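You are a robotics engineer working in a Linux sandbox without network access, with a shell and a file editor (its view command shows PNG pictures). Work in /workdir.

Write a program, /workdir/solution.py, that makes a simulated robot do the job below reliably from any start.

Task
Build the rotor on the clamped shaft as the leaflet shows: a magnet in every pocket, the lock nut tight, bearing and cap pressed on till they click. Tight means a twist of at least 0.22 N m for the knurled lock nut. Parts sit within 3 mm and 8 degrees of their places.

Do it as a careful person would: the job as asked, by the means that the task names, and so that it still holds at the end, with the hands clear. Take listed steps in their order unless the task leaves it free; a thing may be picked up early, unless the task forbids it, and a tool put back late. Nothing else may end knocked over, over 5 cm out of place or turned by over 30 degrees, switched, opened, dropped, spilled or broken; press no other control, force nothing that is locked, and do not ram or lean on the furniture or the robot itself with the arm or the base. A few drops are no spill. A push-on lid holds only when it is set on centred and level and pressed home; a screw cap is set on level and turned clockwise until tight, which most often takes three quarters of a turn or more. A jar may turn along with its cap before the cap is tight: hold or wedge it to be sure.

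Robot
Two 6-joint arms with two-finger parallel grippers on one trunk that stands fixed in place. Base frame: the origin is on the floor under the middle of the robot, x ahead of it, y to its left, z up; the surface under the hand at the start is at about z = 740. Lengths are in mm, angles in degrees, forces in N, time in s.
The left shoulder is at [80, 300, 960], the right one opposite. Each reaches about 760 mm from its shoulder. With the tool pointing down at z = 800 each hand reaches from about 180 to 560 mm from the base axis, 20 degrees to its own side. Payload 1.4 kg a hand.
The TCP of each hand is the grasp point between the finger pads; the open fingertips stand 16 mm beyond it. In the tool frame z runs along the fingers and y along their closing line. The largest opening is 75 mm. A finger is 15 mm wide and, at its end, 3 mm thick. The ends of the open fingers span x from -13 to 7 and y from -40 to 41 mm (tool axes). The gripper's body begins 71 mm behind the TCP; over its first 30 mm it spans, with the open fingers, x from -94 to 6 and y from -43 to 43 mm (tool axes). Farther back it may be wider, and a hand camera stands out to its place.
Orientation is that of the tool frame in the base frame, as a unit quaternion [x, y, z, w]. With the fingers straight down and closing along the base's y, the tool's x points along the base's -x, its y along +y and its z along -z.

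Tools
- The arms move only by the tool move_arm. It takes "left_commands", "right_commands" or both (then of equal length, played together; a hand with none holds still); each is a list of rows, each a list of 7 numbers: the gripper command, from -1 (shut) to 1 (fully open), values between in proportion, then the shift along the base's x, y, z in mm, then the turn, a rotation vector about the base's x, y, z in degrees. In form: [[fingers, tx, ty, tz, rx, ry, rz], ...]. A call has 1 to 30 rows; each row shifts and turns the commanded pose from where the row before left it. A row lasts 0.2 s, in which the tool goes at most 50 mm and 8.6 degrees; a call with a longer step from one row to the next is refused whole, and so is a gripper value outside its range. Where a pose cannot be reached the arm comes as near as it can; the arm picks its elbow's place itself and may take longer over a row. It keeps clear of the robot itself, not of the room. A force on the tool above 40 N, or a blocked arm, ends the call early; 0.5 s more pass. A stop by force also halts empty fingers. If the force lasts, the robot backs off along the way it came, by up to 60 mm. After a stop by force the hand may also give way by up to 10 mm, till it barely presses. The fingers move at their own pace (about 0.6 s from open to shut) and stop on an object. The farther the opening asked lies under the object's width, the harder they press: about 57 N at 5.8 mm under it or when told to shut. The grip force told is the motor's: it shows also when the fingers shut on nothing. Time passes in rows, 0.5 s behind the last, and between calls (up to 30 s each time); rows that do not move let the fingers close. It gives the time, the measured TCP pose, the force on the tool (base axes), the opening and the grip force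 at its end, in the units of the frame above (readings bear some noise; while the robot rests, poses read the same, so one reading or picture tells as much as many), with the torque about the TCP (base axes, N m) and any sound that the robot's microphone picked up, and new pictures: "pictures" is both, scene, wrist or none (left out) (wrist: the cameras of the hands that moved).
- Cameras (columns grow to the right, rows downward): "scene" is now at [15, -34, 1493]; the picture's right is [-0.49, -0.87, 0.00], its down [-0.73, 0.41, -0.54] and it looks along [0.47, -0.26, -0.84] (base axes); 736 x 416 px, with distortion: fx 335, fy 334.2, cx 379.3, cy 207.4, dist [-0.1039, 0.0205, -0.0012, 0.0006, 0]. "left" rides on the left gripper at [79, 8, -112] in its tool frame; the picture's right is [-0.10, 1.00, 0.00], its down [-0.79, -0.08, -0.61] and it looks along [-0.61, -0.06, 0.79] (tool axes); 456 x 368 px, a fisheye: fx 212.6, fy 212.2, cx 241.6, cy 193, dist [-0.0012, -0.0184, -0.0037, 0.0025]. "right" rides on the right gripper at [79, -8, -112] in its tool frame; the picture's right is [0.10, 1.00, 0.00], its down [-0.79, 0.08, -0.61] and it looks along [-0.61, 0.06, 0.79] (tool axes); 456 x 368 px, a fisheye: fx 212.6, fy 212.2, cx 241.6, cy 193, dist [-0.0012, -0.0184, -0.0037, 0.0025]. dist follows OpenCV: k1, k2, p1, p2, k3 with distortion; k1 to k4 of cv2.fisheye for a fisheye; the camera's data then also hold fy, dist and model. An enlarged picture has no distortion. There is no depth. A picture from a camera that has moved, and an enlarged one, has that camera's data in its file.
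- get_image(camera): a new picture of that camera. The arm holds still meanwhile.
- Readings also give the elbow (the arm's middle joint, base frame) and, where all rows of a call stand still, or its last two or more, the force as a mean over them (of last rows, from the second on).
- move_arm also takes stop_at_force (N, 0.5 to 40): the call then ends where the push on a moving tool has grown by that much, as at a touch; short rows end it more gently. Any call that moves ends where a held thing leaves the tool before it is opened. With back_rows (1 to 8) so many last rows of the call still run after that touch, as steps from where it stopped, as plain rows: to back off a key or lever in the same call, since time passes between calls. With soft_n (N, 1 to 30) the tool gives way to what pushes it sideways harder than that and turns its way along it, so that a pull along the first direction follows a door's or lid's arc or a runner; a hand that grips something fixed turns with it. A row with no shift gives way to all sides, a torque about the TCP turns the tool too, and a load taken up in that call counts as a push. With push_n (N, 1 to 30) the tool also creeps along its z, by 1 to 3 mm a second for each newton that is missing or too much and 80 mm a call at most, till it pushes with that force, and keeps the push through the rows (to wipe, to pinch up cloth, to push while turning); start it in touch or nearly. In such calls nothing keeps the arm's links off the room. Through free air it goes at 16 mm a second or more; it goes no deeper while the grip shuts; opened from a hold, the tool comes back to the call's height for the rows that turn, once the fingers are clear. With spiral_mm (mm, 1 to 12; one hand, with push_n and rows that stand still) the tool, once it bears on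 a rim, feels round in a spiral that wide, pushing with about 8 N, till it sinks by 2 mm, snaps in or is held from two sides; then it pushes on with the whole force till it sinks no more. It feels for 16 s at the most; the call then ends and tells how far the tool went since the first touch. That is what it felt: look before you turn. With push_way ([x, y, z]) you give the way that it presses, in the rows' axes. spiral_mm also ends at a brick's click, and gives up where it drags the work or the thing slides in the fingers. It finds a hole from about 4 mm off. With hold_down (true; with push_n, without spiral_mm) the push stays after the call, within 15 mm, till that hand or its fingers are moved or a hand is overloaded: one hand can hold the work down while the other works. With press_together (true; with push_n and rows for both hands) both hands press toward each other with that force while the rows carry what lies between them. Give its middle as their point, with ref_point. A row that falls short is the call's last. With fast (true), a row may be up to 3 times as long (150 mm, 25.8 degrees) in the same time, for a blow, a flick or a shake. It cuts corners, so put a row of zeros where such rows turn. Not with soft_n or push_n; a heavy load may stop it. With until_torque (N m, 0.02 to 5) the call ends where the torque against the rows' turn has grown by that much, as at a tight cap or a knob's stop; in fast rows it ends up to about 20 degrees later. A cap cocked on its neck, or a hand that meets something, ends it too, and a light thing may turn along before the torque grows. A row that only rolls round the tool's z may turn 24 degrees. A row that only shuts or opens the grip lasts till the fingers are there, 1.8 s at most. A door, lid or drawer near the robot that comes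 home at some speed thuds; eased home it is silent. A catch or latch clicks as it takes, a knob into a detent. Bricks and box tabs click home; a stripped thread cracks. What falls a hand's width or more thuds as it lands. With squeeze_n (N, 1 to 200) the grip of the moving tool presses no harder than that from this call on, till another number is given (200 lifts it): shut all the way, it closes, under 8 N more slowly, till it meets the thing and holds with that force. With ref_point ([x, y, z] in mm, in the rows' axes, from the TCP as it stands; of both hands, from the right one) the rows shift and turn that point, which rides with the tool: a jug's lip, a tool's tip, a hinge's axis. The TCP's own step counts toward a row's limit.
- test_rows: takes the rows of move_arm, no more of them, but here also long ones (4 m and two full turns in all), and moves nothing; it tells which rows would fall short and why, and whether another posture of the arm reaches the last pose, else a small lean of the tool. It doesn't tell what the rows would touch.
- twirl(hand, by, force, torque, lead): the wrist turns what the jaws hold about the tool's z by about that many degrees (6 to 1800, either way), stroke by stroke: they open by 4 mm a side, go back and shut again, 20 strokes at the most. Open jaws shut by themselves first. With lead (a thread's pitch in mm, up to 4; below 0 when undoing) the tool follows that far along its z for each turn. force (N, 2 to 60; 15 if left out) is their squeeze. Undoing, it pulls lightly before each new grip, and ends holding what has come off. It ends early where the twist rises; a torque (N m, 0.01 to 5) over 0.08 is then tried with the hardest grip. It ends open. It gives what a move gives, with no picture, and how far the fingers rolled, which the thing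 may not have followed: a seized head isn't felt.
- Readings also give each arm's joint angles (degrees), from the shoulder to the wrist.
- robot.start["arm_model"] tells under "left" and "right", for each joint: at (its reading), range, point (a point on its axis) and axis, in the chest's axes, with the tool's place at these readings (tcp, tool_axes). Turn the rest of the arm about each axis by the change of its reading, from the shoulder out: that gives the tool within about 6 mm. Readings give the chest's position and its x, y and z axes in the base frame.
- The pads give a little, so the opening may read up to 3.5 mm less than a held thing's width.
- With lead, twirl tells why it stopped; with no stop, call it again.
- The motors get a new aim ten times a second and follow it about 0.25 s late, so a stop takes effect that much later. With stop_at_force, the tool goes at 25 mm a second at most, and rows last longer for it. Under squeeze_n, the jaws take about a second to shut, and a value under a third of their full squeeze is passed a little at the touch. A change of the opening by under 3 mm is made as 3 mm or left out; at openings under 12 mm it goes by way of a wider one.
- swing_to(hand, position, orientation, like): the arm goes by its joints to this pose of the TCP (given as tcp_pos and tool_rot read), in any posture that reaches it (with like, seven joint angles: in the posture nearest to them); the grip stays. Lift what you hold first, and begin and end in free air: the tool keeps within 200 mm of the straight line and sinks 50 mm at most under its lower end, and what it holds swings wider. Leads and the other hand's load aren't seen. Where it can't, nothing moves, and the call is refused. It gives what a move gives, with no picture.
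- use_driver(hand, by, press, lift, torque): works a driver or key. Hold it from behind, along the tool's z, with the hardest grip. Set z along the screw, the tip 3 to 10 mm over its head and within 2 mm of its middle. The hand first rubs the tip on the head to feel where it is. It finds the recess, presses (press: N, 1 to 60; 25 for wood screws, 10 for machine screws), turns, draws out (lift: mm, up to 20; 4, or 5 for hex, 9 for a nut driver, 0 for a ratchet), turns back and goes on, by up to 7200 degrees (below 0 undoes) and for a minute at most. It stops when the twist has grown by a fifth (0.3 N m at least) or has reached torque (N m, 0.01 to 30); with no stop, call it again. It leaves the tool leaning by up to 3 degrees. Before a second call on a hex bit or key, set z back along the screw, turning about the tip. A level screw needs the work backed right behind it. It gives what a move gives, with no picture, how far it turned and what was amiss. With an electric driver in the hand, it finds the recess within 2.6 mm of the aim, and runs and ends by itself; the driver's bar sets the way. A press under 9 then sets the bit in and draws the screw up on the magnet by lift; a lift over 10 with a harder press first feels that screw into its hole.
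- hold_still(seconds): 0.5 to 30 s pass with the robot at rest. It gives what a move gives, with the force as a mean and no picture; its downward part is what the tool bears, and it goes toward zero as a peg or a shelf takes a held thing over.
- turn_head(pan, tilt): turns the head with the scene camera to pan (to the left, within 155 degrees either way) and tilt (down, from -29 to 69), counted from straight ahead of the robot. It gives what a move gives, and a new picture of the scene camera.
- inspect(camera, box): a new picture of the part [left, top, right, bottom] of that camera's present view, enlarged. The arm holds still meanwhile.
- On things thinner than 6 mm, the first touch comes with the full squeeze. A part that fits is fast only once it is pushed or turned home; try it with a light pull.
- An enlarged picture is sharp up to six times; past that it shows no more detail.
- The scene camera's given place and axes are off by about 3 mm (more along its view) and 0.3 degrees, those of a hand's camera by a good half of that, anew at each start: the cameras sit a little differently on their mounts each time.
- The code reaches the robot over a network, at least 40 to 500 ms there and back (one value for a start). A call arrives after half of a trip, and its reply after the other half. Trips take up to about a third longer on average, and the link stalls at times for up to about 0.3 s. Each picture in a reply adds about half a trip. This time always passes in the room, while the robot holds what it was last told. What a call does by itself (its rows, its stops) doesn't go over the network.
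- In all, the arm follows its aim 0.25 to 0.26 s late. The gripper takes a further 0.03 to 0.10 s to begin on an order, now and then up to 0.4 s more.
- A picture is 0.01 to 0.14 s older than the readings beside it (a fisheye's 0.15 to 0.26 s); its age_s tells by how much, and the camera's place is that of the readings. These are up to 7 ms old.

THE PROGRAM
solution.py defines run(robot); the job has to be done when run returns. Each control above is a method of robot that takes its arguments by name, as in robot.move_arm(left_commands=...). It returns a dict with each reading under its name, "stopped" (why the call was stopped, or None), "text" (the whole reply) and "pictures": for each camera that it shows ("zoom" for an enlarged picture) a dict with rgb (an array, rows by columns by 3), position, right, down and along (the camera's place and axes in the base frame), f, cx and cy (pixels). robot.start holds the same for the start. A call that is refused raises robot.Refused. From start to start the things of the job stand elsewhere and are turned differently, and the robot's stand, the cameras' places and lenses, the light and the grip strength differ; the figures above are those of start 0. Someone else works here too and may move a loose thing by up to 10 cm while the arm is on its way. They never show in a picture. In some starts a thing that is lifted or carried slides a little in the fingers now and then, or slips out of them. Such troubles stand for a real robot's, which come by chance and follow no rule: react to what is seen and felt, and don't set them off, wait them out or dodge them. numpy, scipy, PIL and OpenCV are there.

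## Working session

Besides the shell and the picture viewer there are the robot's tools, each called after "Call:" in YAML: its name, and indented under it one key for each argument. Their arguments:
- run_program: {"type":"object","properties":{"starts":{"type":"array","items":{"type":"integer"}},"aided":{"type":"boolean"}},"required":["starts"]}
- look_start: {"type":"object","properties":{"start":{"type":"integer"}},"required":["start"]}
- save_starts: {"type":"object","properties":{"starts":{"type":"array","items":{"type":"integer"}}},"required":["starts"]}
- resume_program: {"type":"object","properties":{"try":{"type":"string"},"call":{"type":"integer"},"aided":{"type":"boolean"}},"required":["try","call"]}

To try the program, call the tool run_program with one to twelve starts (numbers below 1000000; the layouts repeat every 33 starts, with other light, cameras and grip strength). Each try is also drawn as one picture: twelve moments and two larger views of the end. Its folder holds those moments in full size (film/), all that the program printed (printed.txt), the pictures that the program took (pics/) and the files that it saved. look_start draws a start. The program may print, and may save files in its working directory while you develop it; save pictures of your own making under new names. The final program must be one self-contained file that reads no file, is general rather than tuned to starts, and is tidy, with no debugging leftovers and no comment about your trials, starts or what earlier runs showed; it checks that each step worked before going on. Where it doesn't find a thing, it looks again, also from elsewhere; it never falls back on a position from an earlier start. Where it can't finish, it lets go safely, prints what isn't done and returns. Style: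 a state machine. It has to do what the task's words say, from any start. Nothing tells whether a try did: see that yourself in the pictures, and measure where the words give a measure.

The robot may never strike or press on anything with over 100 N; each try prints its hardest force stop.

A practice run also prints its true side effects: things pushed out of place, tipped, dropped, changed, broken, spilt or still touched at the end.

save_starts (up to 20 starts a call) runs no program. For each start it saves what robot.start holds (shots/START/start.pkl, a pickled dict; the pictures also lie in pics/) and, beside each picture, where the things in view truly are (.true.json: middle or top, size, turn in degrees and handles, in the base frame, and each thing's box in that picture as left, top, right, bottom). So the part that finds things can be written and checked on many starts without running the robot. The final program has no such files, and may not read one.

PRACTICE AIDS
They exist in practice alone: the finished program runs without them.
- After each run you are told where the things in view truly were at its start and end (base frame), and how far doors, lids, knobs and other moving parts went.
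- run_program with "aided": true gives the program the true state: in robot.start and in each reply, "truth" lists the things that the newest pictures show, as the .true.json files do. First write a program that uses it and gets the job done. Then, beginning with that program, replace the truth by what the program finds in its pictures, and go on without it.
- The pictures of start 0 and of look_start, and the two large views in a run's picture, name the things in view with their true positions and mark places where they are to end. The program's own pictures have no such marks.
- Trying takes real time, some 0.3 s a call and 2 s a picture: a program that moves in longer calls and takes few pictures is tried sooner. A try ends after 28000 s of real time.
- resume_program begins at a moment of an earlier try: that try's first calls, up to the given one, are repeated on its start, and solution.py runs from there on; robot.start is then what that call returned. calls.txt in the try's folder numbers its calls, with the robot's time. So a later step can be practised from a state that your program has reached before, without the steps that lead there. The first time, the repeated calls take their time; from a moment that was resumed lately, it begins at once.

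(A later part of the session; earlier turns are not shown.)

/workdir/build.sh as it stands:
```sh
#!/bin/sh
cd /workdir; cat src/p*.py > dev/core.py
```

```bash
cd /workdir; cat src/p6_bench*
```

```text
# ------------------------------------------------------------------ planning
# A grip table holds a cost for each arm, lean and facing; it is infinite where that grip cannot be had.

LEANS = np.arange(-10, 56, 5)
FACINGS = np.arange(0, 360, 10)
HOVER = 40.0
RELAY_COST = 5.0
FLANGE, SHOULDER, THREAD, SEAT, TIP = 44.0, 104.5, 121.5, 132.5, 141.5
SHAFT_STEPS = [(23.8, 22), (14, FLANGE), (9, SHOULDER), (6, THREAD), (5, SEAT), (3, TIP)]


def grip_pose(kind, facing, lean):
    """The tool's pose in the frame of a part that it grips near its fingertips."""
    corner = 6.5 * (abs(np.sin(np.radians(lean))) + np.cos(np.radians(lean)))
    return tool_pose([0, 0, kind.grip + corner], facing, lean) @ shift(z=-10)


@lru_cache
def hand_points(opening, side):
    """Points on the fingers, the gripper's body, the wrist and the camera, in the tool frame."""
    points, spacing = [], 4 if opening < 20 else 12
    for z in np.r_[np.arange(16, -61, -0.4 * spacing - 2), -75, -95]:
        rear = np.interp(z, [-48, -36, -20, 0, 16], [-90, -62, -42, -21, -5])
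        thick = np.interp(z, [-70, -40, -15, 0, 16], [28, 17, 8, 4, 3])
        points += [[x, way * (opening / 2 + out), z] for x in np.linspace(rear, 6.5, 2 + int((6.5 - rear) / spacing))
                   for out in (0, thick) for way in (1, -1)]
    points += [[x, y, -71] for x in np.linspace(-94, 6, 9) for y in np.linspace(-43, 43, 9)]
    points += [[x, y, z] for x in (-94, -44, 6) for y in (-48, 0, 48) for z in (-110, -170, -240)]
    points += [[x, 0, -114] for x in range(15, 70, 12)]
    points += [[83 + x, 8 * side + y, -118 + z] for x, z in ((-18, 0), (0, 18), (18, 0)) for y in (-14, 0, 14)]
    return np.array(points, float)


def gap_between(points, cylinders):
    """The least gap between points and upright cylinders; it is told up to 30 mm."""
    cylinders = cylinders[cylinders[:, 3] > points[:, 2].min() - 30]
    points = points[points[:, 2] < cylinders[:, 3].max(initial=0) + 30]
    aside = np.hypot(points[:, :1] - cylinders[:, 0], points[:, 1:2] - cylinders[:, 1]) - cylinders[:, 2]
    return np.maximum(aside, points[:, 2:] - cylinders[:, 3]).min(initial=30.0)


class Entry:
    """How a magnet is tipped, away from the shaft and endways, so that one corner goes first into its pocket."""

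    def __init__(self, grip, end):
        self.tips, self.depth = ((16, 12), 12) if MAGNET.width(grip) < 9 else ((12, 7), 7)
        self.mirror = np.array([1, end, 1])
        self.corner = self.mirror * [2.5, 9, 0]

    def pose(self, corner=(2.5, 9, 0), tipped=1.0):
        """The magnet in its pocket's frame, with that corner at the given point."""
        return (shift(*self.mirror * corner) @ rot_y(self.tips[0] * tipped)
                @ rot_x(-self.mirror[1] * self.tips[1] * tipped) @ shift(*-self.corner))


class Thing:
    def __init__(self, kind, pose):
        self.kind, self.pose, self.relays = kind, pose, 0


class Place:
    """Where a part is to go: its kind, the height of the stack before it, and a magnet's pocket."""

    def __init__(self, kind, stack, pocket=None):
        self.kind, self.stack, self.pocket = kind, stack, pocket


class Move:
    """A thing's way to its place, or to a spot on the bench from where another grip takes it on."""

    def __init__(self, cost, arm, grip, thing, place, relay):
        self.cost, self.arm, self.grip, self.thing, self.place, self.relay = cost, arm, grip, thing, place, relay
        self.tries, self.checks, self.seated_grip = 0, 0, None


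class Bench:
    """What stands on the bench, as upright cylinders, and the leaflet as a wall that leans back."""

    def __init__(self, head, plate):
        self.head, self.plate = head, plate
        self.things, self.fixtures, self.misses = [], [], []
        self.stack = FLANGE
        view = head.view
        x, y = np.meshgrid(np.arange(view.width), np.arange(view.height))
        corner, right, down = (view.on_level(pixel, TABLE) for pixel in ([0, 0], [1, 0], [0, 1]))
        front = [(point - pos(plate)) @ plate[:3, 0] for point in (corner, right, down)]
        wall = head.beyond & (front[0] + x * (front[1] - front[0]) + y * (front[2] - front[0]) < -100)
        self.wall = (cv2.distanceTransform((~wall).astype(np.uint8), cv2.DIST_L2, 3)
                     - cv2.distanceTransform(wall.astype(np.uint8), cv2.DIST_L2, 3))

    def rotor(self, stack):
        """Rows of x, y, radius and top."""
        steps = SHAFT_STEPS + [(CORE.radius, stack)] * (stack > FLANGE)
        return np.array([[*pos(self.plate)[:2], radius, TABLE + top] for radius, top in steps])

    def cylinders(self, stack, without=None):
        rows = [[*apply(self.plate, [x, y, 0])[:2], 38, TABLE + 13] for x in (-22, 22) for y in (-30, 30)]
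        rows += [[*thing.pose[:2, 3], thing.kind.radius, thing.pose[2, 3] + thing.kind.height]
                 for thing in self.things if thing is not without]
        rows += [[*shoulder(side)[:2], 85, 1100] for side in (1, -1)]
        return np.vstack([self.rotor(stack) + [0, 0, 5, 3], rows + self.fixtures])

    def clearance(self, points, cylinders):
        """The least gap of the hand's points; the fingertips may come close to the bench's top."""
        view = self.head.view
        at = view.pixels(np.c_[points[:, :2], np.full(len(points), TABLE)]).astype(int)
        wall = self.wall[np.clip(at[:, 1], 0, view.height - 1), np.clip(at[:, 0], 0, view.width - 1)]
        trunk = np.maximum(points[:, 0] - 150, points[:, 2] - 900)
        return min(gap_between(points, cylinders), (wall + 0.15 * (points[:, 2] - TABLE)).min(), trunk.min(),
                   points[24:, 2].min() - TABLE + 3)

    def unhidden(self, eye, points, stack):
        """Whether the rotor leaves the view of all these points free."""
        rays = np.linspace(np.tile(eye, (len(points), 1)), points, 40)[:-1].reshape(-1, 3)
        return gap_between(rays, self.rotor(stack)) > 0

    def in_sight(self, eye, kind, pose, stack):
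        return self.unhidden(eye, apply(pose, ring(0.8 * kind.radius, kind.height, ANY, 0, 6)[:, :3]), stack)

    def awkwardness(self, arm, tools, opening=None, cylinders=None, least=3.0):
        """The cost of a row of tool poses. The last is the highest, and the hand must be able to come down to it."""
        if arm.margin(tools[-1]) < 2:
            return np.inf
        margin, above = min(map(arm.margin, tools)), arm.column(tools[-1], 50.0)
        if margin < 2 or any(tool is None for tool in above):
            return np.inf
        cost = (max(0, 15 - margin) / 5) ** 2
        if cylinders is None:
            return cost
        gap = min(self.clearance(apply(tool, hand_points(opening, arm.side)), cylinders) for tool in tools + above)
        return cost + max(0, 4 * least + 5 - gap) / 3 if gap >= least else np.inf

    def resting_cost(self, arm, kind, pose, grip, stack, thing=None):
        """The cost of taking a part from the bench, or of standing it there."""
        tools = [pose @ grip, raised(pose @ grip, HOVER)]
        cost = self.awkwardness(arm, tools, kind.opening, self.cylinders(stack, thing))
        if np.isfinite(cost):
            cost += 8 * (not self.in_sight(pos(tools[1] @ arm.mount), kind, pose, stack))
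            cost += 5 * sum(np.abs(step_between(miss, tools[0])).max() < 22 for miss in self.misses)
        return cost

    def viewpoint(self, arm, thing, grip):
        """A pose over a thing from which to look at it. A magnet is hard to make out edge-on."""
        if thing.kind is not MAGNET:
            return raised(thing.pose @ grip, HOVER)
        for turn in (45, -45, 30, -30) if MAGNET.width(grip) < 9 else ():
            views = [raised(thing.pose @ rot_z(part * turn) @ grip, 75) for part in (0.3, 0.6, 1)]
            if (np.isfinite(self.awkwardness(arm, views, MAGNET.opening, self.cylinders(self.stack), 6.0))
                    and self.in_sight(pos(views[-1] @ arm.mount), MAGNET, thing.pose, self.stack)):
                return views[-1]
        return arm.within_reach(raised(thing.pose @ grip, 75))

    def seat_of(self, place):
        """A magnet's pose over its pocket, or any other part's pose on the stack."""
        if place.kind is MAGNET:
            return self.plate @ rot_z(60 * place.pocket) @ shift(POCKET_RADIUS, 0, place.stack)
        return self.plate @ shift(z=place.stack)

    def entries(self, arm, place, grip):
        """The ways to bring a magnet into its pocket as (cost, entry), the cheapest first."""
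        options = []
        for entry in (Entry(grip, 1), Entry(grip, -1)):
            stations = shift(z=-entry.depth), entry.pose((2.5, 9, -4), 0.5), entry.pose((2.5, 9, -2)), shift(z=20)
            tools = [self.seat_of(place) @ station @ grip for station in stations]
            options.append((self.awkwardness(arm, tools, MAGNET.width(grip), self.rotor(place.stack), 1.0), entry))
        return sorted(options, key=lambda option: option[0])

    def placing_cost(self, arm, place, grip):
        """The cost of bringing a part to its place; grip is the tool's pose in that place's frame."""
        if place.kind is MAGNET:
            return self.entries(arm, place, grip)[0][0]
        seat = self.seat_of(place)
        turns = (30, -30, 0) if place.kind is NUT else (0,)
        tools = [seat @ rot_z(turn) @ grip for turn in turns]
        return self.awkwardness(arm, tools + [raised(tools[-1], TIP + 14 - place.stack)])

    def free_spots(self, arms, count):
        """Places on the bare bench that are well clear and easy for the arms to reach."""
        room = cv2.distanceTransform((~self.head.covered).astype(np.uint8), cv2.DIST_L2, 3)
        cylinders, scored = self.cylinders(TIP), []
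        for x in range(250, 620, 12):
            for y in range(-500, 560, 12):
                column, row = self.head.view.pixels([x, y, TABLE])[0].astype(int)
                gaps = np.hypot(cylinders[:, 0] - x, cylinders[:, 1] - y) - cylinders[:, 2]
                clear = min(room[row, column], gaps.min())
                reach = [np.hypot(*([x, y] - shoulder(arm.side)[:2])) for arm in arms]
                if clear > 36:
                    strain = sum(max(r - 450, 340 - r, 0) for r in reach)
                    scored.append((min(clear, 65) + 0.4 * min(gaps[0], 140) - 0.5 * strain, upright([x, y, TABLE])))
        return [pose for _, pose in strongest(scored, 60)[:count]]


class Planner:
    """Pairs the things of a kind with their places, and picks arms and grips."""

    def __init__(self, bench, arms, kind):
        self.bench, self.arms, self.kind = bench, arms, kind
        self.tables = {}

    def table(self, key, cost, facings=FACINGS):
        if key not in self.tables:
            costs = np.full((len(self.arms), len(LEANS), len(FACINGS)), np.inf)
            for index in np.ndindex(costs.shape):
                arm, lean, facing = self.arms[index[0]], LEANS[index[1]], FACINGS[index[2]]
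                if facing in facings:
                    costs[index] = cost(arm, grip_pose(self.kind, facing, lean))
            self.tables[key] = costs
        return self.tables[key]

    @property
    def facings(self):
        """A magnet is gripped squarely, by its faces or by its edges."""
        return (0, 90, 180, 270) if self.kind is MAGNET else FACINGS

    def resting(self, pose, stack, thing=None):
        costs = self.table((pose.tobytes(), stack), lambda arm, grip: self.bench.resting_cost(
            arm, self.kind, pose, grip, stack, thing), self.facings if thing else FACINGS)
        return costs + (((LEANS - 10) / 30) ** 2)[:, None]

    def placing(self, place):
        costs = self.table(place, lambda arm, grip: self.bench.placing_cost(arm, place, grip), self.facings)
        return costs + (((LEANS - 10) / 15) ** 2 + 6 * (LEANS > 35))[:, None]

    def join(self, start, goal):
        """The cheapest grip that serves two tables: cost, arm and grip."""
        costs = start + np.min([np.roll(goal, turn // 10, axis=2) for turn in range(0, 360, self.kind.symmetry)], 0)
        arm, lean, facing = np.unravel_index(costs.argmin(), costs.shape)
        return costs.min(), self.arms[arm], grip_pose(self.kind, FACINGS[facing], LEANS[lean])

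    def spots(self):
        if "spots" not in self.tables:
            self.tables["spots"] = [spot for arms in ([self.arms], [[arm] for arm in self.arms]) for some in arms
                                    for spot in self.bench.free_spots(some, len(some))]
        return self.tables["spots"]

    def stops(self, place):
        """Poses on the bench from which a part can be taken on to its place: (cost from there, pose, grip table)."""
        if ("stops", place) not in self.tables:
            stops = self.tables["stops", place] = []
            for spot in self.spots():
                for yaw in range(0, self.kind.symmetry, 10):
                    there, later = (np.roll(self.resting(spot, stack), -yaw // 10, axis=2)
                                    for stack in (self.bench.stack, place.stack))
                    later = np.where(np.isin(FACINGS, self.facings), later, np.inf)
                    stops.append((min(self.join(later, self.placing(place))[0], 99.0), spot @ rot_z(yaw), there))
        return self.tables["stops", place]

    def stop_for(self, arm, grip, place):
        """The best pose on the bench for a part that is held with this grip."""
        options = [(onward + self.bench.resting_cost(arm, self.kind, pose @ rot_z(turn), grip, self.bench.stack),
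                    pose @ rot_z(turn))
                   for onward, pose, _ in self.stops(place) for turn in range(0, 360, self.kind.symmetry)]
        cost, pose = min(options, key=lambda option: option[0], default=(np.inf, None))
        if not np.isfinite(cost):
            raise Setback("there is no room to put the %s down" % self.kind.name)
        return pose

    def move_for(self, thing, place):
        moves = [Move(*self.join(self.resting(thing.pose, place.stack, thing), self.placing(place)),
                      thing, place, False)]
        toll = RELAY_COST * (1 + 2 * thing.relays)
        if moves[0].cost > toll + 2:
            for onward, _, there in self.stops(place):
                cost, arm, grip = self.join(self.resting(thing.pose, self.bench.stack, thing), there)
                moves.append(Move(cost + toll + (onward if onward < 99 else np.inf), arm, grip, thing, place, True))
        return min(moves, key=lambda move: move.cost)

    def moves(self, places):
        """The cheapest set of moves that fills the places."""
        things = [thing for thing in self.bench.things if thing.kind is self.kind]
        places = [place for place in places if place.kind is self.kind]
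        moves = [[self.move_for(thing, place) for place in places] for thing in things]
        costs = np.reshape([min(move.cost, 99.0) for row in moves for move in row], (len(things), len(places)))
        return [moves[row][column] for row, column in zip(*linear_sum_assignment(costs))]


def leaflet_order():
    """The places, in the order in which the leaflet fills them."""
    places, stack = [], FLANGE
    for kind in (DISC, CORE, CORE, DISC, NUT, BEARING, CAP):
        places.append(Place(kind, stack))
        stack = {NUT: THREAD, BEARING: SEAT}.get(kind, stack + kind.height)
        if kind is CORE:
            places += [Place(MAGNET, stack, pocket) for pocket in range(6)]
    return places
```

```bash
cd /workdir; sed -n 1,290p src/p7_job*
```

```text
# ------------------------------------------------------------------- the job

TIGHT = 0.6
# Where a magnet's leading corner is set down in the pocket; then where that corner is aimed, how far the magnet is
# still tipped, and the force on it.
LANDING = np.array([0.3, 5.5, 0.0])
PUSHES = [(1.5, 6.5, 1, (0.5, 0.5, -2.5)), (2.5, 9, 1, (1.5, 1, -3)), (2.5, 9, 1, (2, 2.5, -3)),
          (2.5, 9, 0.5, (1, 2.5, -3)), (2.5, 9, 0, (0, 1.5, -3.5)), (2.5, 9, 0, (0, 0, -4)),
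          (2.5, 9, 0, (-2, -2, -3)), (2.5, 9, 0, (2, -2, -3)), (2.5, 9, 0, (-2, 2.5, -3)), (2.5, 9, 0, (0, 0, -4))]


class Job:
    """A state machine: each state is a method that returns the next state, or None at the end."""

    def __init__(self, robot):
        self.robot = robot
        self.arms = [Arm(robot, 1), Arm(robot, -1)]
        self.head = Head(robot)
        self.todo = leaflet_order()
        self.bench = self.arm = self.move = self.held = self.base = self.top = None
        self.strokes = 0
        self.arranged = False
        self.setbacks = 0

    @property
    def kind(self):
        return self.move.thing.kind

    @property
    def plate(self):
        return self.bench.plate

    # ---- moving between places

    def come_over(self, arm, tool):
        """Brings the hand to a pose by way of the free air over it."""
        if self.arm is not arm:
            self.clear_view()
        self.arm = arm
        column = arm.column(tool)[::-1]
        arm.move(*arm.route(arm.pose(), column[0]), *column, tool, speed=200.0, rest=1)

    def withdraw(self):
        self.arm.move(*[pose for pose in self.arm.column(self.arm.pose()) if pose is not None], speed=120.0)

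    def rise(self, height):
        """Brings the fingertips up to a height over the bench, in steps that the hand must be seen to follow."""
        arm = self.arm
        for step in (12, 25, 100):
            step = min(step, TABLE + height - apply(arm.pose(), [0, 0, 16])[2])
            if step > 2:
                before = arm.pose()[2, 3]
                arm.lift(step, speed=max(30.0, 1.5 * step))
                if arm.pose()[2, 3] < before + step - 12:
                    arm.relax()
                    raise Setback("the %s hand is caught" % arm.name)

    def clear_view(self):
        if self.arm is not None:
            self.arm.sag[:] = 0
            self.arm.travel(self.arm.parking())
        self.arm = None

    def part_pose(self):
        """Where the held part is."""
        return self.arm.pose() @ self.held

    def tool_for(self, pose):
        return pose @ inv(self.held)

    # ---- states: finding things

    def start(self):
        for arm in self.arms:
            arm.swing(arm.parking())
        self.head.aim()
        self.head.survey()
        plate = self.head.find_plate()
        self.bench = Bench(self.head, plate.pose)
        self.take_stock()
        for arm in self.arms:
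            self.arm = arm
            arm.calibrate(self.plate)
            self.clear_view()
        return self.choose

    def take_stock(self):
        things = []
        for kind in (CORE, DISC, BEARING, CAP, NUT):
            wanted, matches = sum(place.kind is kind for place in self.todo), []
            for score, pose in self.head.scan(kind, wanted + 3):
                taken = [self.plate] + [thing.pose for thing in things]
                if min(np.hypot(*(pos(pose) - pos(other))[:2]) for other in taken) < 32 or len(matches) == wanted:
                    continue
                match = find_part(self.head.close_up(pos(pose), kind.radius + 25), kind, pose, 6, rise=0.5)
                note("stock", kind.name, score, match.share, match.pose)
                if match.share + score > 1.0:
                    matches.append(Thing(kind, match.pose))
            things += matches
        tray = self.head.find_tray()
        things += [Thing(MAGNET, pose) for pose in self.head.find_magnets(tray)]
        self.bench.fixtures = [[*apply(tray, slot)[:2], 38, TABLE + 14] for slot in TRAY_SLOTS]
        self.bench.things = things

    def step(self, state):
        try:
            return state()
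        except Setback as setback:
            note("SETBACK", setback)
            self.setbacks += 1
            return self.recover if self.setbacks < 3 and (self.arm is None or self.arm.width < 2 or self.held is None) else None

    def recover(self):
        """Clears the hand and looks the bench over again."""
        if self.arm is not None:
            self.withdraw()
            self.arm.set_jaws(75)
            self.held = None
        self.clear_view()
        self.head.survey()
        note("overview", shot=self.head.view)
        self.take_stock()
        return self.choose

    # ---- states: choosing and picking

    def planner(self, kind):
        return Planner(self.bench, self.arms, kind)

    def due(self):
        """The places that may be filled next."""
        return [place for place in self.todo if (place.kind, place.stack) == (self.todo[0].kind, self.todo[0].stack)]

    def choose(self):
        """Picks the next move. Parts that need a stop on the bench get it early, while the rotor is still low."""
        if not self.todo:
            return self.finish
        moves = []
        if not self.arranged:
            moves = [move for kind in (CORE, NUT, BEARING, CAP, DISC)
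                     for move in self.planner(kind).moves(self.todo) if move.relay]
            self.arranged = not moves
        moves = moves or [move for move in self.planner(self.todo[0].kind).moves(self.todo)
                          if move.place in self.due()]
        if not moves:
            raise Setback("no %s is to be seen" % self.todo[0].kind.name)
        self.move = move = min(moves, key=lambda move: move.cost)
        note("plan", self.kind.name, move.cost, move.arm.name, move.grip, move.thing.pose, move.place.pocket, move.relay)
        if not np.isfinite(move.cost):
            raise Setback("no way to reach the " + self.kind.name)
        return self.pick

    def sight_thing(self, thing, reach, rise):
        """Corrects a thing's pose by the hand camera. Tells whether the thing was seen."""
        kind = thing.kind
        shot = self.arm.look_at(apply(thing.pose, [0, 0, kind.height / 2]), kind.radius + reach + 2)
        match = find_part(shot, kind, thing.pose, reach, rise)
        note("see", kind.name, match.share, inv(thing.pose) @ match.pose, shot=shot, kind=kind, match=match)
        if match.share > 0.55:
            thing.pose = match.pose
        return match.share > 0.55

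    def pick(self):
        arm, thing, grip, kind = self.move.arm, self.move.thing, self.move.grip, self.kind
        if arm.jaws != kind.opening:
            arm.set_jaws(kind.opening)
        arm.sag[:] = 0
        self.come_over(arm, self.bench.viewpoint(arm, thing, grip))
        if not self.sight_thing(thing, 18, 3.0):
            raise Setback("the %s is not where it was" % kind.name)
        if kind is MAGNET:
            arm.move(arm.within_reach(raised(thing.pose @ grip, 75)))
        arm.descend(thing.pose @ grip, (HOVER, 26, 14))
        self.sight_thing(thing, 5, 1.5)
        arm.descend(thing.pose @ grip, (6, 0))
        self.held = inv(arm.pose()) @ thing.pose
        arm.set_jaws(0)
        note("grip", arm.width, inv(arm.pose()) @ thing.pose @ grip)
        if not arm.holds(kind.width(grip)):
            raise Setback("the grip on the %s missed" % kind.name)
        self.bench.things.remove(thing)
        arm.lift(30)
        self.withdraw()
        return self.carry

    def carry(self):
        """Checks the grip that was really got, and settles where the part goes with it."""
        move, kind, bench = self.move, self.kind, self.bench
        self.measure_held()
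        move.tries += 1
        if not move.relay and move.tries <= 4:
            options = [(bench.placing_cost(self.arm, place, rot_z(turn) @ inv(self.held))
                        + 4 * (place is not move.place), place, turn)
                       for place in self.due() for turn in range(0, 360, kind.symmetry)]
            cost, place, turn = min(options, key=lambda option: option[0])
            note("carry", cost, place.pocket, turn)
            if np.isfinite(cost):
                move.place, self.held = place, self.held @ rot_z(-turn)
                move.seated_grip = inv(self.held)
                return {MAGNET: self.insert_magnet, NUT: self.start_nut, BEARING: self.press_on,
                        CAP: self.press_on}.get(kind, self.slide_on)
        return self.put_down

    def measure_held(self):
        arm, kind = self.arm, self.kind
        shot = arm.look_at(apply(self.part_pose(), [0, 0, kind.height / 2]), kind.radius + 13)
        guess = shot.tool @ self.held
        edges = magnet_edges(shot.eye(guess), held=True) if kind is MAGNET else kind.edges(shot.eye(guess))
        _, shifted = search(shot, edges, guess, 7 * shot.scale(pos(guess)), 2.5)[0]
        ray = unit(pos(guess) - pos(shot.pose))
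        starts = [guess] + [shift(*farther * ray) @ shifted for farther in (-4, 0, 4)]
        match = max((refit(shot, kind, pose, [3, 3, 3, 2, 2, 2], guess, edges) for pose in starts),
                    key=lambda match: match.share - 0.015 * np.linalg.norm(pos(match.pose) - pos(guess)))
        note("held", match.share, inv(guess) @ match.pose, shot=shot, edges=edges, match=match)
        if not arm.holds(kind.width(inv(self.held))):
            raise Setback("the %s is not in the hand" % kind.name)
        if match.share > 0.6:
            self.held = inv(shot.tool) @ match.pose

    def let_go(self, opening):
        self.arm.relax()
        self.arm.set_jaws(opening)
        self.held = None

    def put_down(self):
        """Stands the part on the bench, for the other hand or for another grip."""
        arm, kind = self.arm, self.kind
        tool = self.tool_for(self.planner(kind).stop_for(arm, inv(self.held), self.move.place))
        self.come_over(arm, raised(tool, HOVER))
        arm.descend(tool, (24, 12, 5))
        arm.move(raised(tool, -5), speed=15.0)
        pose = self.part_pose()
        note("down", pose)
        self.let_go(kind.opening)
        arm.move(raised(arm.pose(), 30), speed=40.0)
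        self.withdraw()
        self.move.thing.pose = upright([*pose[:2, 3], TABLE], yaw_of(pose))
        self.move.thing.relays += 1
        self.bench.things.append(self.move.thing)
        return self.choose

    # ---- states: building

    def height(self):
        """The height of the held part's underside over the bench."""
        return self.part_pose()[2, 3] - self.base[2, 3]

    def tool_at(self, height, aside=(0.0, 0.0), turn=0.0):
        """The tool's pose that has the held part on the shaft's axis at this height."""
        return self.tool_for(shift(*aside, height) @ self.base @ rot_z(turn))

    def sight_plate(self):
        """Sets base, the plate's pose as the working arm sees it from where it is."""
        shot = self.arm.look_at(apply(self.plate, [0, 0, 10]), 85)
        edges = plate_edges(None)
        _, pose = search(shot, edges, self.plate, 6 * shot.scale(pos(self.plate)), 1.5)[0]
        match = fit(shot, edges, pose, [3, 3, 2, 0.3, 0.3, 1], (5, 4, 3, 2, 2), self.plate)
        note("plate", match.share, inv(self.plate) @ match.pose, shot=shot, edges=edges, match=match)
        self.base = upright(pos(match.pose), yaw_of(match.pose)) if match.share > 0.35 else self.plate

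    def sight_seated(self, place, sigma, reach=4.0):
        """Fits the part that should be in this place. Gives the match and the place's pose."""
        kind, seat = place.kind, raised(self.base, place.stack)
        shot = self.arm.look_at(apply(seat, [0, 0, kind.height]), kind.radius + 8)
        edges = kind.edges(shot.eye(seat))
        _, pose = search(shot, edges, seat, reach * shot.scale(pos(seat)), 2.0)[0]
        match = refit(shot, kind, pose, sigma, seat, edges)
        note("seated", kind.name, match.share, inv(seat) @ match.pose, shot=shot, edges=edges, match=match)
        return match, seat

    def line_up(self):
        """Hovers the held part over the shaft, and finds the axis at the rotor's top."""
        self.base = self.plate
        self.come_over(self.arm, self.tool_at(TIP + 14))
        self.arm.steer(self.tool_at(TIP + 12))
        self.measure_held()
        self.sight_plate()
        if self.top is not None:
            match, seat = self.sight_seated(self.top, [2, 2, 0.05, 0.05, 0.05, 1])
            if match.share > 0.3:
                self.base = shift(*(pos(match.pose) - pos(seat))[:2]) @ self.base

    def work_past(self, step):
        """Lowers the held part past a step of the shaft. Where it rests on the step, it is rubbed to and fro."""
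        arm = self.arm
        arm.move(self.tool_at(step - 5), speed=15.0)
        way = heading(pos(self.base) - pos(self.part_pose()))
        note("touch", step, inv(self.base) @ self.part_pose(), arm.force)
        for stroke in range(8):
            along = rot_z(way + 205 * stroke)[:3, 0]
```

```bash
cd /workdir; sed -n 291,540p src/p7_job*; cat dev/run.py dev/sol_full.py
```

```text
            for reach in (6, 9, 12, 15):
                if self.height() < step - 2.5:
                    return
                arm.move(self.tool_at(step - 4.5, reach * along[:2], reach * (-1) ** stroke / 2), speed=20.0)
                note("rub", stroke, reach, inv(self.base) @ self.part_pose(), arm.force)
                if (pos(self.part_pose()) - pos(self.base)) @ along > 2.5:
                    break
        raise Setback("the %s does not go onto the shaft" % self.kind.name)

    def slide_on(self):
        """Lowers a disc or a core over the shaft, as far as the hand can follow it."""
        arm, kind, seat = self.arm, self.kind, self.move.place.stack
        self.line_up()
        arm.descend(self.tool_at(0), (TIP + 6, 130, 118, 110))
        note("over", inv(self.base) @ self.part_pose())
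        if seat > SHOULDER - 8:
            arm.move(self.tool_at(seat - 2), speed=15.0)
            self.let_go(kind.opening)
            return self.centre_disc
        self.work_past(SHOULDER)
        lowest = TIP - 74 / -self.tool_at(0)[2, 2] - kind.grip - 7.5
        arm.move(self.tool_at(SHOULDER - 10), self.tool_at(lowest - 3 if lowest > seat + 3 else seat - 8), speed=25.0)
        note("low", inv(self.base) @ self.part_pose())
        self.let_go(kind.opening)
        return self.check_seat

    def sweep(self, arm, kind, height, leans):
        """The widest run of facings, falling, in which the arm can hold a part on the shaft: a function and the run."""
        best = None
        for lean in leans:
            def tool(facing, sink=0.0, lean=lean):
                return upright(pos(self.base) + (height - sink) * UP) @ grip_pose(kind, facing, lean)

            facings = arm.radial(pos(self.base)) + np.arange(90, -91, -5)
            free = "".join("-+"[min(arm.margin(raised(tool(facing), h)) for h in (0, 25)) > 3] for facing in facings)
            run = max(free.split("-"), key=len)
            spare = max(0, len(run) - 25) // 2
            run = facings[free.index(run) + spare:][:min(len(run), 25)]
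            if best is None or len(run) > len(best[1]):
                best = tool, run
        if len(best[1]) < 5:
            raise Setback("the hand cannot turn about the shaft")
        return best

    def centre_disc(self):
        """Closes the jaws round the top disc and the core under it, which draws the disc off the shaft's shoulder."""
        arm, facing = self.arm, yaw_of(self.arm.pose()) + 180
        self.rise(SHOULDER + 25)
        tool, facings = self.sweep(arm, DISC, self.move.place.stack - 6, (15, 25, 35, 45))
        tool = tool(max(facings[1:-1], key=lambda other: abs(np.sin(np.radians(other - facing)))))
        arm.set_jaws(72)
        arm.travel(raised(tool, 30))
        arm.descend(tool, (20, 8, 0))
        arm.set_jaws(0)
        note("squeeze", arm.width)
        self.let_go(72)
        return self.check_seat

    def check_seat(self):
        """Looks whether the part has come to lie in its place."""
        place = self.move.place
        self.rise(max(self.arm.pose()[2, 3] - TABLE + 14, 122))
        self.sight_plate()
        match, seat = self.sight_seated(place, [0.5, 0.5, 4, 1, 1, 2], 7.0)
        return self.place_done

    def sight_pocket(self):
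        """The pose of the pocket that is being filled as the working arm sees it, and how much of its rim shows."""
        place = self.move.place
        guess = self.plate @ shift(z=place.stack - CORE.height)
        shot = self.arm.look_at(apply(guess, [0, 0, CORE.height]), 36)
        edges = core_edges(None)
        _, pose = search(shot, edges, guess, 7 * shot.scale(pos(guess)), 2.0)[0]
        match = max((fit(shot, edges, pose @ rot_z(turn), [3, 3, 1.5, 0.5, 0.5, 3], (8, 5, 3, 2, 2), guess)
                     for turn in (0, -5, 5)), key=lambda match: match.share)
        note("core", match.share, inv(guess) @ match.pose, shot=shot, edges=edges, match=match)
        pocket = match.pose @ rot_z(60 * place.pocket) @ shift(POCKET_RADIUS, 0, CORE.height)
        if match.share < 0.4:
            return self.bench.seat_of(place), 0.0
        return pocket, np.split(match.hits, 6)[place.pocket].mean()

    def insert_magnet(self):
        arm, place = self.arm, self.move.place
        over = self.tool_for(raised(self.bench.seat_of(place), 18))
        entries = [entry for cost, entry in self.bench.entries(arm, place, inv(self.held)) if np.isfinite(cost)]
        self.come_over(arm, raised(over, 4))
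        for entry in (entries * 2)[:2]:
            arm.steer(over)
            self.measure_held()
            pocket, _ = self.sight_pocket()
            if self.feel_into(pocket, entry):
                self.release_magnet(pocket)
                return self.check_pocket
            arm.move(self.tool_for(raised(pocket, 4)), self.tool_for(raised(pocket, 15)), speed=30.0)
        raise Setback("the magnet does not go into its pocket")

    def release_magnet(self, pocket):
        """Opens the jaws a little. A finger on the shaft's side is tipped away from it, so that it cannot jam."""
        arm, width = self.arm, MAGNET.width(inv(self.held))
        arm.move(self.tool_for(raised(pocket, -9)), speed=20.0)
        note("in", inv(pocket) @ self.part_pose())
        tips = apply(arm.pose(), [0, 0, 12])
        turn = nudge(np.eye(4), np.r_[0, 0, 0, 7 * pocket[:3, 1] * (width < 9)])
        arm.sag[:], arm.jaws, self.held = 0, width + 8, None
        arm.move(arm.pose(), shift(*tips) @ turn @ shift(*-tips) @ arm.pose(), speed=35.0)
        note("open", arm.width, arm.force, arm.reply[arm.name + "_wrist_torque"])
        self.rise(TIP + 12)

    def feel_into(self, pocket, entry):
        """Dips a corner of the magnet into the pocket, draws it into the pocket's corner and rights the magnet."""
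        def corner():
            return apply(inv(pocket) @ self.part_pose(), entry.corner) * entry.mirror

        arm = self.arm
        arm.descend(self.tool_for(pocket @ entry.pose(LANDING)), (12, 7, 3))
        note("over", corner(), self.move.place.pocket, arm.name, MAGNET.width(inv(self.held)), tilt_of(self.held @ rot_x(180)), entry.mirror[1])
        arm.move(self.tool_for(pocket @ entry.pose(LANDING - 2.5 * UP)), speed=15.0)
        note("push", corner())
        for x, y, tipped, force in PUSHES:
            arm.press(self.tool_for(pocket @ entry.pose((x, y, min(corner()[2], -1)), tipped)),
                      apply(self.held, entry.corner * tipped), pocket[:3, :3] @ (entry.mirror * force))
            note("push", corner(), arm.force @ pocket[:3, :3])
            if tipped == 0 and corner()[2] < -6.5:
                return True
            if np.abs(corner()[:2] - [2.5, 9]).max() > 7:
                break
        return False

    def check_pocket(self):
        """Looks from where the shaft does not hide the pocket. A magnet that stands out hides the pocket's rim."""
        arm, place = self.arm, self.move.place
        seat = self.bench.seat_of(place)
        rim = apply(seat, [[-2.8, y, 1] for y in (-9, 0, 9)])
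        for turn in (0, 30, -30, 55, -55, 80, -80):
            view = arm.within_reach(seat @ rot_z(turn) @ inv(seat) @ arm.pose())
            if view is not None and self.bench.unhidden(pos(view @ arm.mount), rim, place.stack):
                arm.move(view, rest=1)
                break
        pocket, shown = self.sight_pocket()
        note("rim", turn, shown)
        self.move.checks += 1
        if shown < 0.7 and self.move.checks < 3:
            return self.tap_magnet
        if shown < 0.4:
            raise Setback("the magnet is not home in its pocket")
        return self.place_done

    def tap_magnet(self):
        """Pushes a magnet that has stuck in its pocket down with the shut fingertips."""
        arm, grip = self.arm, self.move.seated_grip
        arm.set_jaws(0)
        arm.travel(raised(self.bench.seat_of(self.move.place) @ grip, TIP - self.move.place.stack))
        tool = raised(self.sight_pocket()[0] @ grip, -MAGNET.grip)
        arm.descend(tool, (40, 30, 22))
        arm.move(raised(tool, -5), speed=15.0)
        self.rise(TIP + 12)
        return self.check_pocket

    def place_done(self):
        place = self.move.place
        self.withdraw()
        self.todo.remove(place)
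        if place.kind is not MAGNET:
            self.top = place
        if place.kind in (DISC, CORE):
            self.bench.stack = place.stack + place.kind.height
        return self.choose

    def start_nut(self):
        """Sets the nut on the start of the thread."""
        self.line_up()
        self.arm.descend(self.tool_at(0), (TIP + 6, 139, 135))
        self.work_past(SEAT)
        self.work_past(THREAD)
        self.arm.move(self.tool_at(THREAD - 13), speed=15.0)
        note("nut", inv(self.base) @ self.part_pose(), self.arm.force)
        self.let_go(NUT.opening)
        self.strokes = 0
        return self.run_down

    def grip_nut(self):
        """Grips the nut as far back as the hand can turn. Gives the stroke's poses and facings as sweep does."""
        arm = self.arm
        tool, facings = self.sweep(arm, NUT, self.move.place.stack + 2.5, (25, 15, 35, 5, 45))
        back = facings[facings > facings[0] - wrap(facings[0] - yaw_of(arm.pose()) - 180) % 360][::-1]
        arm.move(*[tool(facing, -2) for facing in back], tool(facings[0]), speed=100.0)
        arm.steer(tool(facings[0]))
        arm.steer(tool(facings[0]))
        arm.set_jaws(0)
        if not arm.holds(2 * NUT.radius):
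            raise Setback("the grip on the nut missed")
        return tool, facings

    def run_down(self):
        """Turns the nut clockwise by one stroke."""
        self.strokes += 1
        if self.strokes > 70:
            raise Setback("the nut does not come tight")
        tool, facings = self.grip_nut()
        reply = self.arm.move(*[tool(facing, 2) for facing in facings[1:]], speed=70.0, until_torque=0.35)
        note("stroke", self.strokes, len(facings), self.arm.pose()[2, 3], reply["stopped"] is not None)
        self.let_go(NUT.opening)
        return self.tighten if reply["stopped"] else self.run_down

    def tighten(self):
        """Turns on in small steps till the twist is well over what is asked, friction and all."""
        arm, twists = self.arm, [0.0]
        tool, facings = self.grip_nut()
        for facing in np.arange(facings[0], facings[-1], -3.0):
            twists.append(arm.move(tool(facing, 1), speed=30.0, rest=2)[arm.name + "_wrist_torque"][2])
            if np.mean(twists[-2:]) > TIGHT:
                break
        note("twists", np.array(twists))
        self.let_go(NUT.opening)
        return self.check_seat if np.mean(twists[-2:]) > TIGHT else self.run_down

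    def press_on(self):
        """Sets the bearing or the cap on its seat and presses harder and harder till it clicks."""
        arm, seat = self.arm, self.move.place.stack
        step = SEAT if self.kind is BEARING else TIP
        self.line_up()
        arm.descend(self.tool_at(0), (TIP + 8, step + 4, step + 2))
        self.work_past(step)
        clicked = False
        for force in range(4, 37, 4):
            clicked = "heard" in arm.press(self.tool_at(seat), pos(self.held), -force * UP, rest=1)
            note("press", force, inv(self.base) @ self.part_pose(), arm.force, arm.reply.get("heard"))
            if clicked or arm.force[2] > 32:
                break
        arm.move(self.tool_at(seat - 2), speed=60.0)
        note("eased", inv(self.base) @ self.part_pose(), arm.force)
        if not clicked:
            raise Setback("the %s did not click" % self.kind.name)
        self.let_go(self.kind.opening)
        return self.check_seat

    def finish(self):
        self.clear_view()


def note(*items, **things):
    pass


import sys,os,io,traceback,time; sys.path.insert(0,'/workdir/dev')
import core
from dbg import *
class Rec2(Rec):
    def __init__(s,robot,n=0): super().__init__(robot); s.n0=n; s.f=open('log.txt','w')
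    def __getattr__(s,n):
        f=Rec.__getattr__(s,n)
        def g(**kw):
            r=f(**kw); side='left' if 'left_commands' in kw or kw.get('hand')=='left' else 'right'
            if n not in('inspect','get_image','test_rows'):
                o={k:v for k,v in kw.items() if 'commands' not in k and k not in('position','like','orientation')}; R=np.array(kw.get(side+'_commands',[[0]*7]))
                s.f.write('%d t%.0f %s %s n%d g%.2f %s %s p%s F%s T%s w%.1f %s\n'%(s.n(),r['t'],n[:5],side[0],len(R),R[-1,0],R[:,1:].sum(0).round(1).tolist(),o or '',r[side+'_tcp_pos'],r[side+'_contact_force'],r[side+'_wrist_torque'],r[side+'_grip_width'],extra(r) or '')); s.f.flush()
            return r
        return g
    def n(s): return s.n0+len(s.log)
def dump(job,state,robot):
    class P(pickle.Pickler):
        def persistent_id(s,o):
            if o is robot: return ('robot',)
            if isinstance(o,Kind): return ('kind',[k for k,v in vars(core).items() if v is o][0])
            if isinstance(o,Shot) or isinstance(o,np.ndarray) and o.size>1e5:
                key=BIG.get(id(o))
                if key is None:
                    key=BIG[id(o)]=(os.path.abspath('big%d.npz'%len(BIG)),o)
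                    if isinstance(o,Shot): np.savez_compressed(key[0],rgb=o.rgb,k=[o.f,o.cx,o.cy],pose=o.pose)
                    else: np.savez_compressed(key[0],a=o)
                return ('big',key[0])
    os.makedirs('st',exist_ok=True)
    P(open('st/%d.pkl'%robot.n(),'wb')).dump((job,state.__name__))
BIG={}
def undump(path,robot):
    memo={}
    class U(pickle.Unpickler):
        def persistent_load(s,p):
            if p[0]=='robot': return robot
            if p[0]=='kind': return getattr(core,p[1])
            if p[1] not in memo:
                z=np.load(p[1]); memo[p[1]]=z['a'] if 'a' in z else Shot(dict(rgb=z['rgb'],f=z['k'][0],cx=z['k'][1],cy=z['k'][2]),z['pose'])
            return memo[p[1]]
    job,name=U(open(path,'rb')).load(); return job,getattr(job,name)
def fmt(x):
    if isinstance(x,np.ndarray) and x.shape==(4,4): return pp(x)
    if isinstance(x,(float,np.floating)): return '%.2f'%x
    return str(x)
def setup(robot,resume=None):
    n=int(resume.split('/')[-1]) if resume else 0
    robot=Rec2(robot,n); LOG=open('notes.txt','w'); os.makedirs('sh',exist_ok=True)
    def note(*items,shot=None,edges=None,match=None,kind=None):
        LOG.write('%d '%robot.n()+' '.join(map(fmt,items))+'\n'); LOG.flush()
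        if shot is not None:
            name='sh/%04d_%s'%(robot.n(),items[0]); im=shot.rgb
            if match is not None:
                if edges is None: edges=kind.edges(shot.eye(match.pose))
                im=draw(shot,edges,match.pose,match.hits if match.hits is not None and len(match.hits)==len(edges) else None)
            cv2.imwrite(name+'.jpg',im[...,::-1],[1,90])
            pickle.dump((cv2.imencode('.png',shot.rgb)[1],shot.f,shot.cx,shot.cy,shot.pose,getattr(shot,'tool',None),None if match is None else match.pose,[fmt(i) for i in items]),open(name+'.pk','wb'))
    core.note=note
    if resume: job,state=undump('/workdir/runs/%s/st/%s.pkl'%tuple(resume.split('/')),robot)
    else: job=core.Job(robot); state=job.start
    return robot,job,state,note
def loadshot(path):
    png,f,cx,cy,pose,tool,P,items=pickle.load(open(path,'rb')); s=Shot(dict(rgb=cv2.imdecode(png,1),f=f,cx=cx,cy=cy),pose); s.tool=tool; return s,P,items
def drive(robot,job,state,note,until=None):
    while state is not None:
        dump(job,state,robot); note('==',state.__name__,len(job.todo))
        if until and until(job,state): break
        state=job.step(state) if hasattr(job,'step') else state()
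    robot.save(); return state
import sys; sys.path.insert(0,'/workdir/dev')
from run import *
def run(robot):
    robot,job,state,note=setup(robot)
    try: drive(robot,job,state,note)
    except Exception: print(traceback.format_exc()[-300:])
    print('left',len(job.todo),'setbacks',job.setbacks)
```

```bash
cd /workdir; ./build.sh; grep -n "ERR" -A12 runs/049_start8/notes.txt | cut -c1-200 | tail -20; tail -5 runs/049_start8/log.txt | cut -c1-330; tail -4 runs/049_start8/notes.txt | cut -c1-200; cat dev/dbg.py | head -50; cat dev/ed.py; cat dev/sol_drop.py
```

```text
53:200 ERR draw
54-                              ~~~~~~~~^^
55-  File "/workdir/dev/core.py", line 1324, in pick
56-    raise Setback("the grip on the %s missed" % kind.name)
57-core.Setback: the grip on the bearing missed
58-
59-203 see cap 0.98 [-4.2 -2.4 1.0 y0.0 t-0.2,0.2]
60-207 see cap 1.00 [-0.5 -1.5 0.3 y0.0 t-0.3,0.1]
61-210 grip 14.60 [3.3 0.4 -9.5 y0.1 t2.0,0.3]
62-216 see nut 0.96 [-4.3 -2.4 2.4 y-0.0 t0.5,0.8]
63-220 see nut 1.00 [0.1 -0.4 -0.1 y-0.0 t0.5,0.4]
64-223 grip 0.00 [18.7 7.4 -13.1 y-0.1 t2.9,0.6]
65:223 ERR withdraw
66-                              ~~~~~~~~^^
67-  File "/workdir/dev/core.py", line 1324, in pick
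68-    raise Setback("the grip on the %s missed" % kind.name)
69-core.Setback: the grip on the nut missed
70-
219 t425 move_ r n3 g0.17 [6.6, 1.9, -9.8, 0.0, -0.7, -0.0]  p[296.2, -266.0, 764.7] F[-0.7, -1.1, 0.1] T[0.0, 0.01, 0.0] w44.6 
221 t427 move_ r n3 g0.17 [1.4, 0.3, -8.7, -0.4, 0.5, 0.1]  p[295.5, -265.7, 762.1] F[-4.2, -2.5, 13.7] T[0.25, 0.33, 0.08] w44.6 
222 t429 move_ r n3 g0.17 [1.0, -0.1, -6.3, -0.0, -0.0, 0.2]  p[295.9, -265.8, 760.8] F[-4.3, -0.2, 23.8] T[0.33, 0.55, 0.03] w44.6 
223 t430 move_ r n1 g-1.00 [0.0, 0.0, 0.0, 0.0, 0.0, 0.0]  p[296.2, -262.3, 760.1] F[-3.7, 0.4, 25.1] T[-0.03, 0.27, -0.01] w0.0 
224 t432 move_ r n26 g-1.00 [-183.1, -296.9, 169.5, 7.4, 10.9, -114.8]  p[286.5, -261.9, 759.9] F[-2.1, 2.4, 6.6] T[-0.02, 0.1, -0.03] w0.0 {'stopped': 'stopped in row 3 (right hand): the force on the tool passed its limit at 43 N (the readings are from after the stop); the commanded pose is now the measured one', 'stops so far'
  File "/workdir/dev/core.py", line 1324, in pick
    raise Setback("the grip on the %s missed" % kind.name)
core.Setback: the grip on the nut missed

from core import *
np.set_printoptions(precision=2,suppress=True,linewidth=200)
def draw(shot,edges,pose,hits=None,scale=1):
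    im=cv2.resize(shot.rgb,None,fx=scale,fy=scale,interpolation=cv2.INTER_CUBIC).copy()
    at=shot.pixels(apply(pose,edges[:,:3]))
    for k,(x,y) in enumerate((at+0.5)*scale-0.5):
        cv2.circle(im,(int(round(x*8)),int(round(y*8))),7,(0,255,0) if hits is None or hits[k] else (255,0,0),-1,cv2.LINE_AA,3)
    return im
def sheet(ims,cols,out,labels=None):
    h=max(i.shape[0] for i in ims); w=max(i.shape[1] for i in ims); rows=(len(ims)+cols-1)//cols
    M=np.zeros((rows*h,cols*w,3),np.uint8)
    for k,i in enumerate(ims):
        M[k//cols*h:k//cols*h+i.shape[0],k%cols*w:k%cols*w+i.shape[1]]=i
        if labels: cv2.putText(M,str(labels[k]),(k%cols*w+3,k//cols*h+14),0,0.45,(255,255,0),1,cv2.LINE_AA)
    cv2.imwrite(out,M[...,::-1])
import pickle,copy
class Rec:
    """logs calls; call numbers match calls.txt"""
    def __init__(s,robot): s._r=robot; s.start=robot.start; s.Refused=robot.Refused; s.log=[]
    def __getattr__(s,n):
        f=getattr(s._r,n)
        def g(**kw):
            r=f(**kw); s.log.append((n,kw,{k:v for k,v in r.items() if k not in('pictures',)})); return r
        return g
    def save(s): pickle.dump(s.log,open('log.pkl','wb'))
def extra(r): return {k:v for k,v in r.items() if "joints allow" not in k and not k.startswith(("left_","right_",'chest','head','text','pictures','truth')) and k!='t' and v is not None}
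def show(a,tag='',frame=None):
    P=a.pose() if frame is None else inv(frame)@a.pose()
    dq=inverse(a.side,a.reading)-inverse(a.side,a.command)
    print(tag,'t%.0f'%a.reply['t'],pos(P).round(1),'d',step_between(a.command,a.reading)[:3].round(1),'F',a.force.round(0),'w',a.width,extra(a.reply) or '')
def pp(P): 
    return '[%.1f %.1f %.1f y%.1f t%.1f,%.1f]'%(*pos(P),yaw_of(P),np.degrees(P[0,2]),np.degrees(P[1,2]))
def keep(shot,name): pickle.dump((dict(rgb=shot.rgb,f=shot.f,cx=shot.cx,cy=shot.cy),shot.pose,getattr(shot,'tool',None)),open(name+'.shot','wb'))
def load(path):
    p,pose,tool=pickle.load(open(path,'rb')); s=Shot(p,pose); s.tool=tool; return s
def savearms(arms,name,**kw): pickle.dump(([{k:v for k,v in a.__dict__.items() if k!='robot'} for a in arms],kw),open(name,'wb'))
def loadarms(robot,name):
    D,kw=pickle.load(open(name,'rb')); out=[]
    for d in D:
        a=Arm.__new__(Arm); a.__dict__.update(d); a.robot=robot; a.sag=d.get('sag',np.zeros(6)); out.append(a)
    return out,kw
SAFE=935
def at(point,facing,lean,depth=10): return tool_pose(point,facing,lean)@shift(z=-depth)
def over(T,z=SAFE): return raised(T,z-T[2,3])
def settle(a,T,tol=0.7,n=4,point=(0,0,10)):
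    for i in range(n):
        e=apply(T,point)-apply(a.pose(),point)
        if np.linalg.norm(e)<tol: break
        dq=a.joints_for(T)-inverse(a.side,a.reading)
        a.drive([forward(a.side,inverse(a.side,a.command)+dq)])
class F:
    def __init__(s,p): s.p='/workdir/src/'+[f for f in __import__('os').listdir('/workdir/src') if f.startswith(p)][0]; s.t=open(s.p).read()
    def r(s,a,b):
        assert s.t.count(a)==1,(s.t.count(a),a); s.t=s.t.replace(a,b); return s.w()
    def b(s,a,z,new):
        assert s.t.count(a)==1,(s.t.count(a),a); i=s.t.index(a); j=s.t.index(z,i+len(a)) if z else len(s.t); s.t=s.t[:i]+new+s.t[j:]; return s.w()
    def w(s): open(s.p,'w').write(s.t); return s
import sys; sys.path.insert(0,'/workdir/dev')
from run import *
def run(robot):
    robot,job,state,note=setup(robot)
    job.start(); rng=np.random.default_rng(1); b=job.bench
    order=[t for t in b.things if t.kind is MAGNET][::2]+[t for t in b.things if t.kind is not MAGNET]
    for t in order:
        try:
            P=job.planner(t.kind); c=P.resting(t.pose,b.stack,t); a,l,f=np.unravel_index(c.argmin(),c.shape)
            job.move=Move(0,job.arms[a],grip_pose(t.kind,FACINGS[f],LEANS[l]),t,None,False)
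            job.withdraw=lambda:None; job.pick(); del job.withdraw
            arm=job.arm; h=rng.uniform(50,110); n=int(h/24)+1
            step=step_between(arm.command,raised(arm.command,24)); rows=[arm.row(step)]*(n-1); arm.jaws=min(arm.width+5,75); rows+=[arm.row(step)]*2
            arm.send(rows); arm.command=raised(arm.command,24*(n+1)); job.withdraw(); job.held=None
        except Exception as e: note('ERR',traceback.format_exc()[-200:])
    job.clear_view(); job.head.survey(); note('overview',shot=job.head.view); T={}
    for x in (250,400,550):
        for y in (-500,-350,-200,-50,100,250):
            job.head.close_up([x,y,745],90)
            for t in robot.log[-1][2].get('truth',[]): T[t['name'],tuple(np.round(t['centre']))]=t
    for (k,_),t in T.items():
        s=job.head.close_up(t['centre'],45); note('TR',k,t['centre'],t['size'],t['yaw'],t['tilt'],shot=s)
    dump(job,job.recover,robot); robot.save()
```

```bash
cd /workdir; cp dev/sol_full.py solution.py
```

```text
(no output)
```

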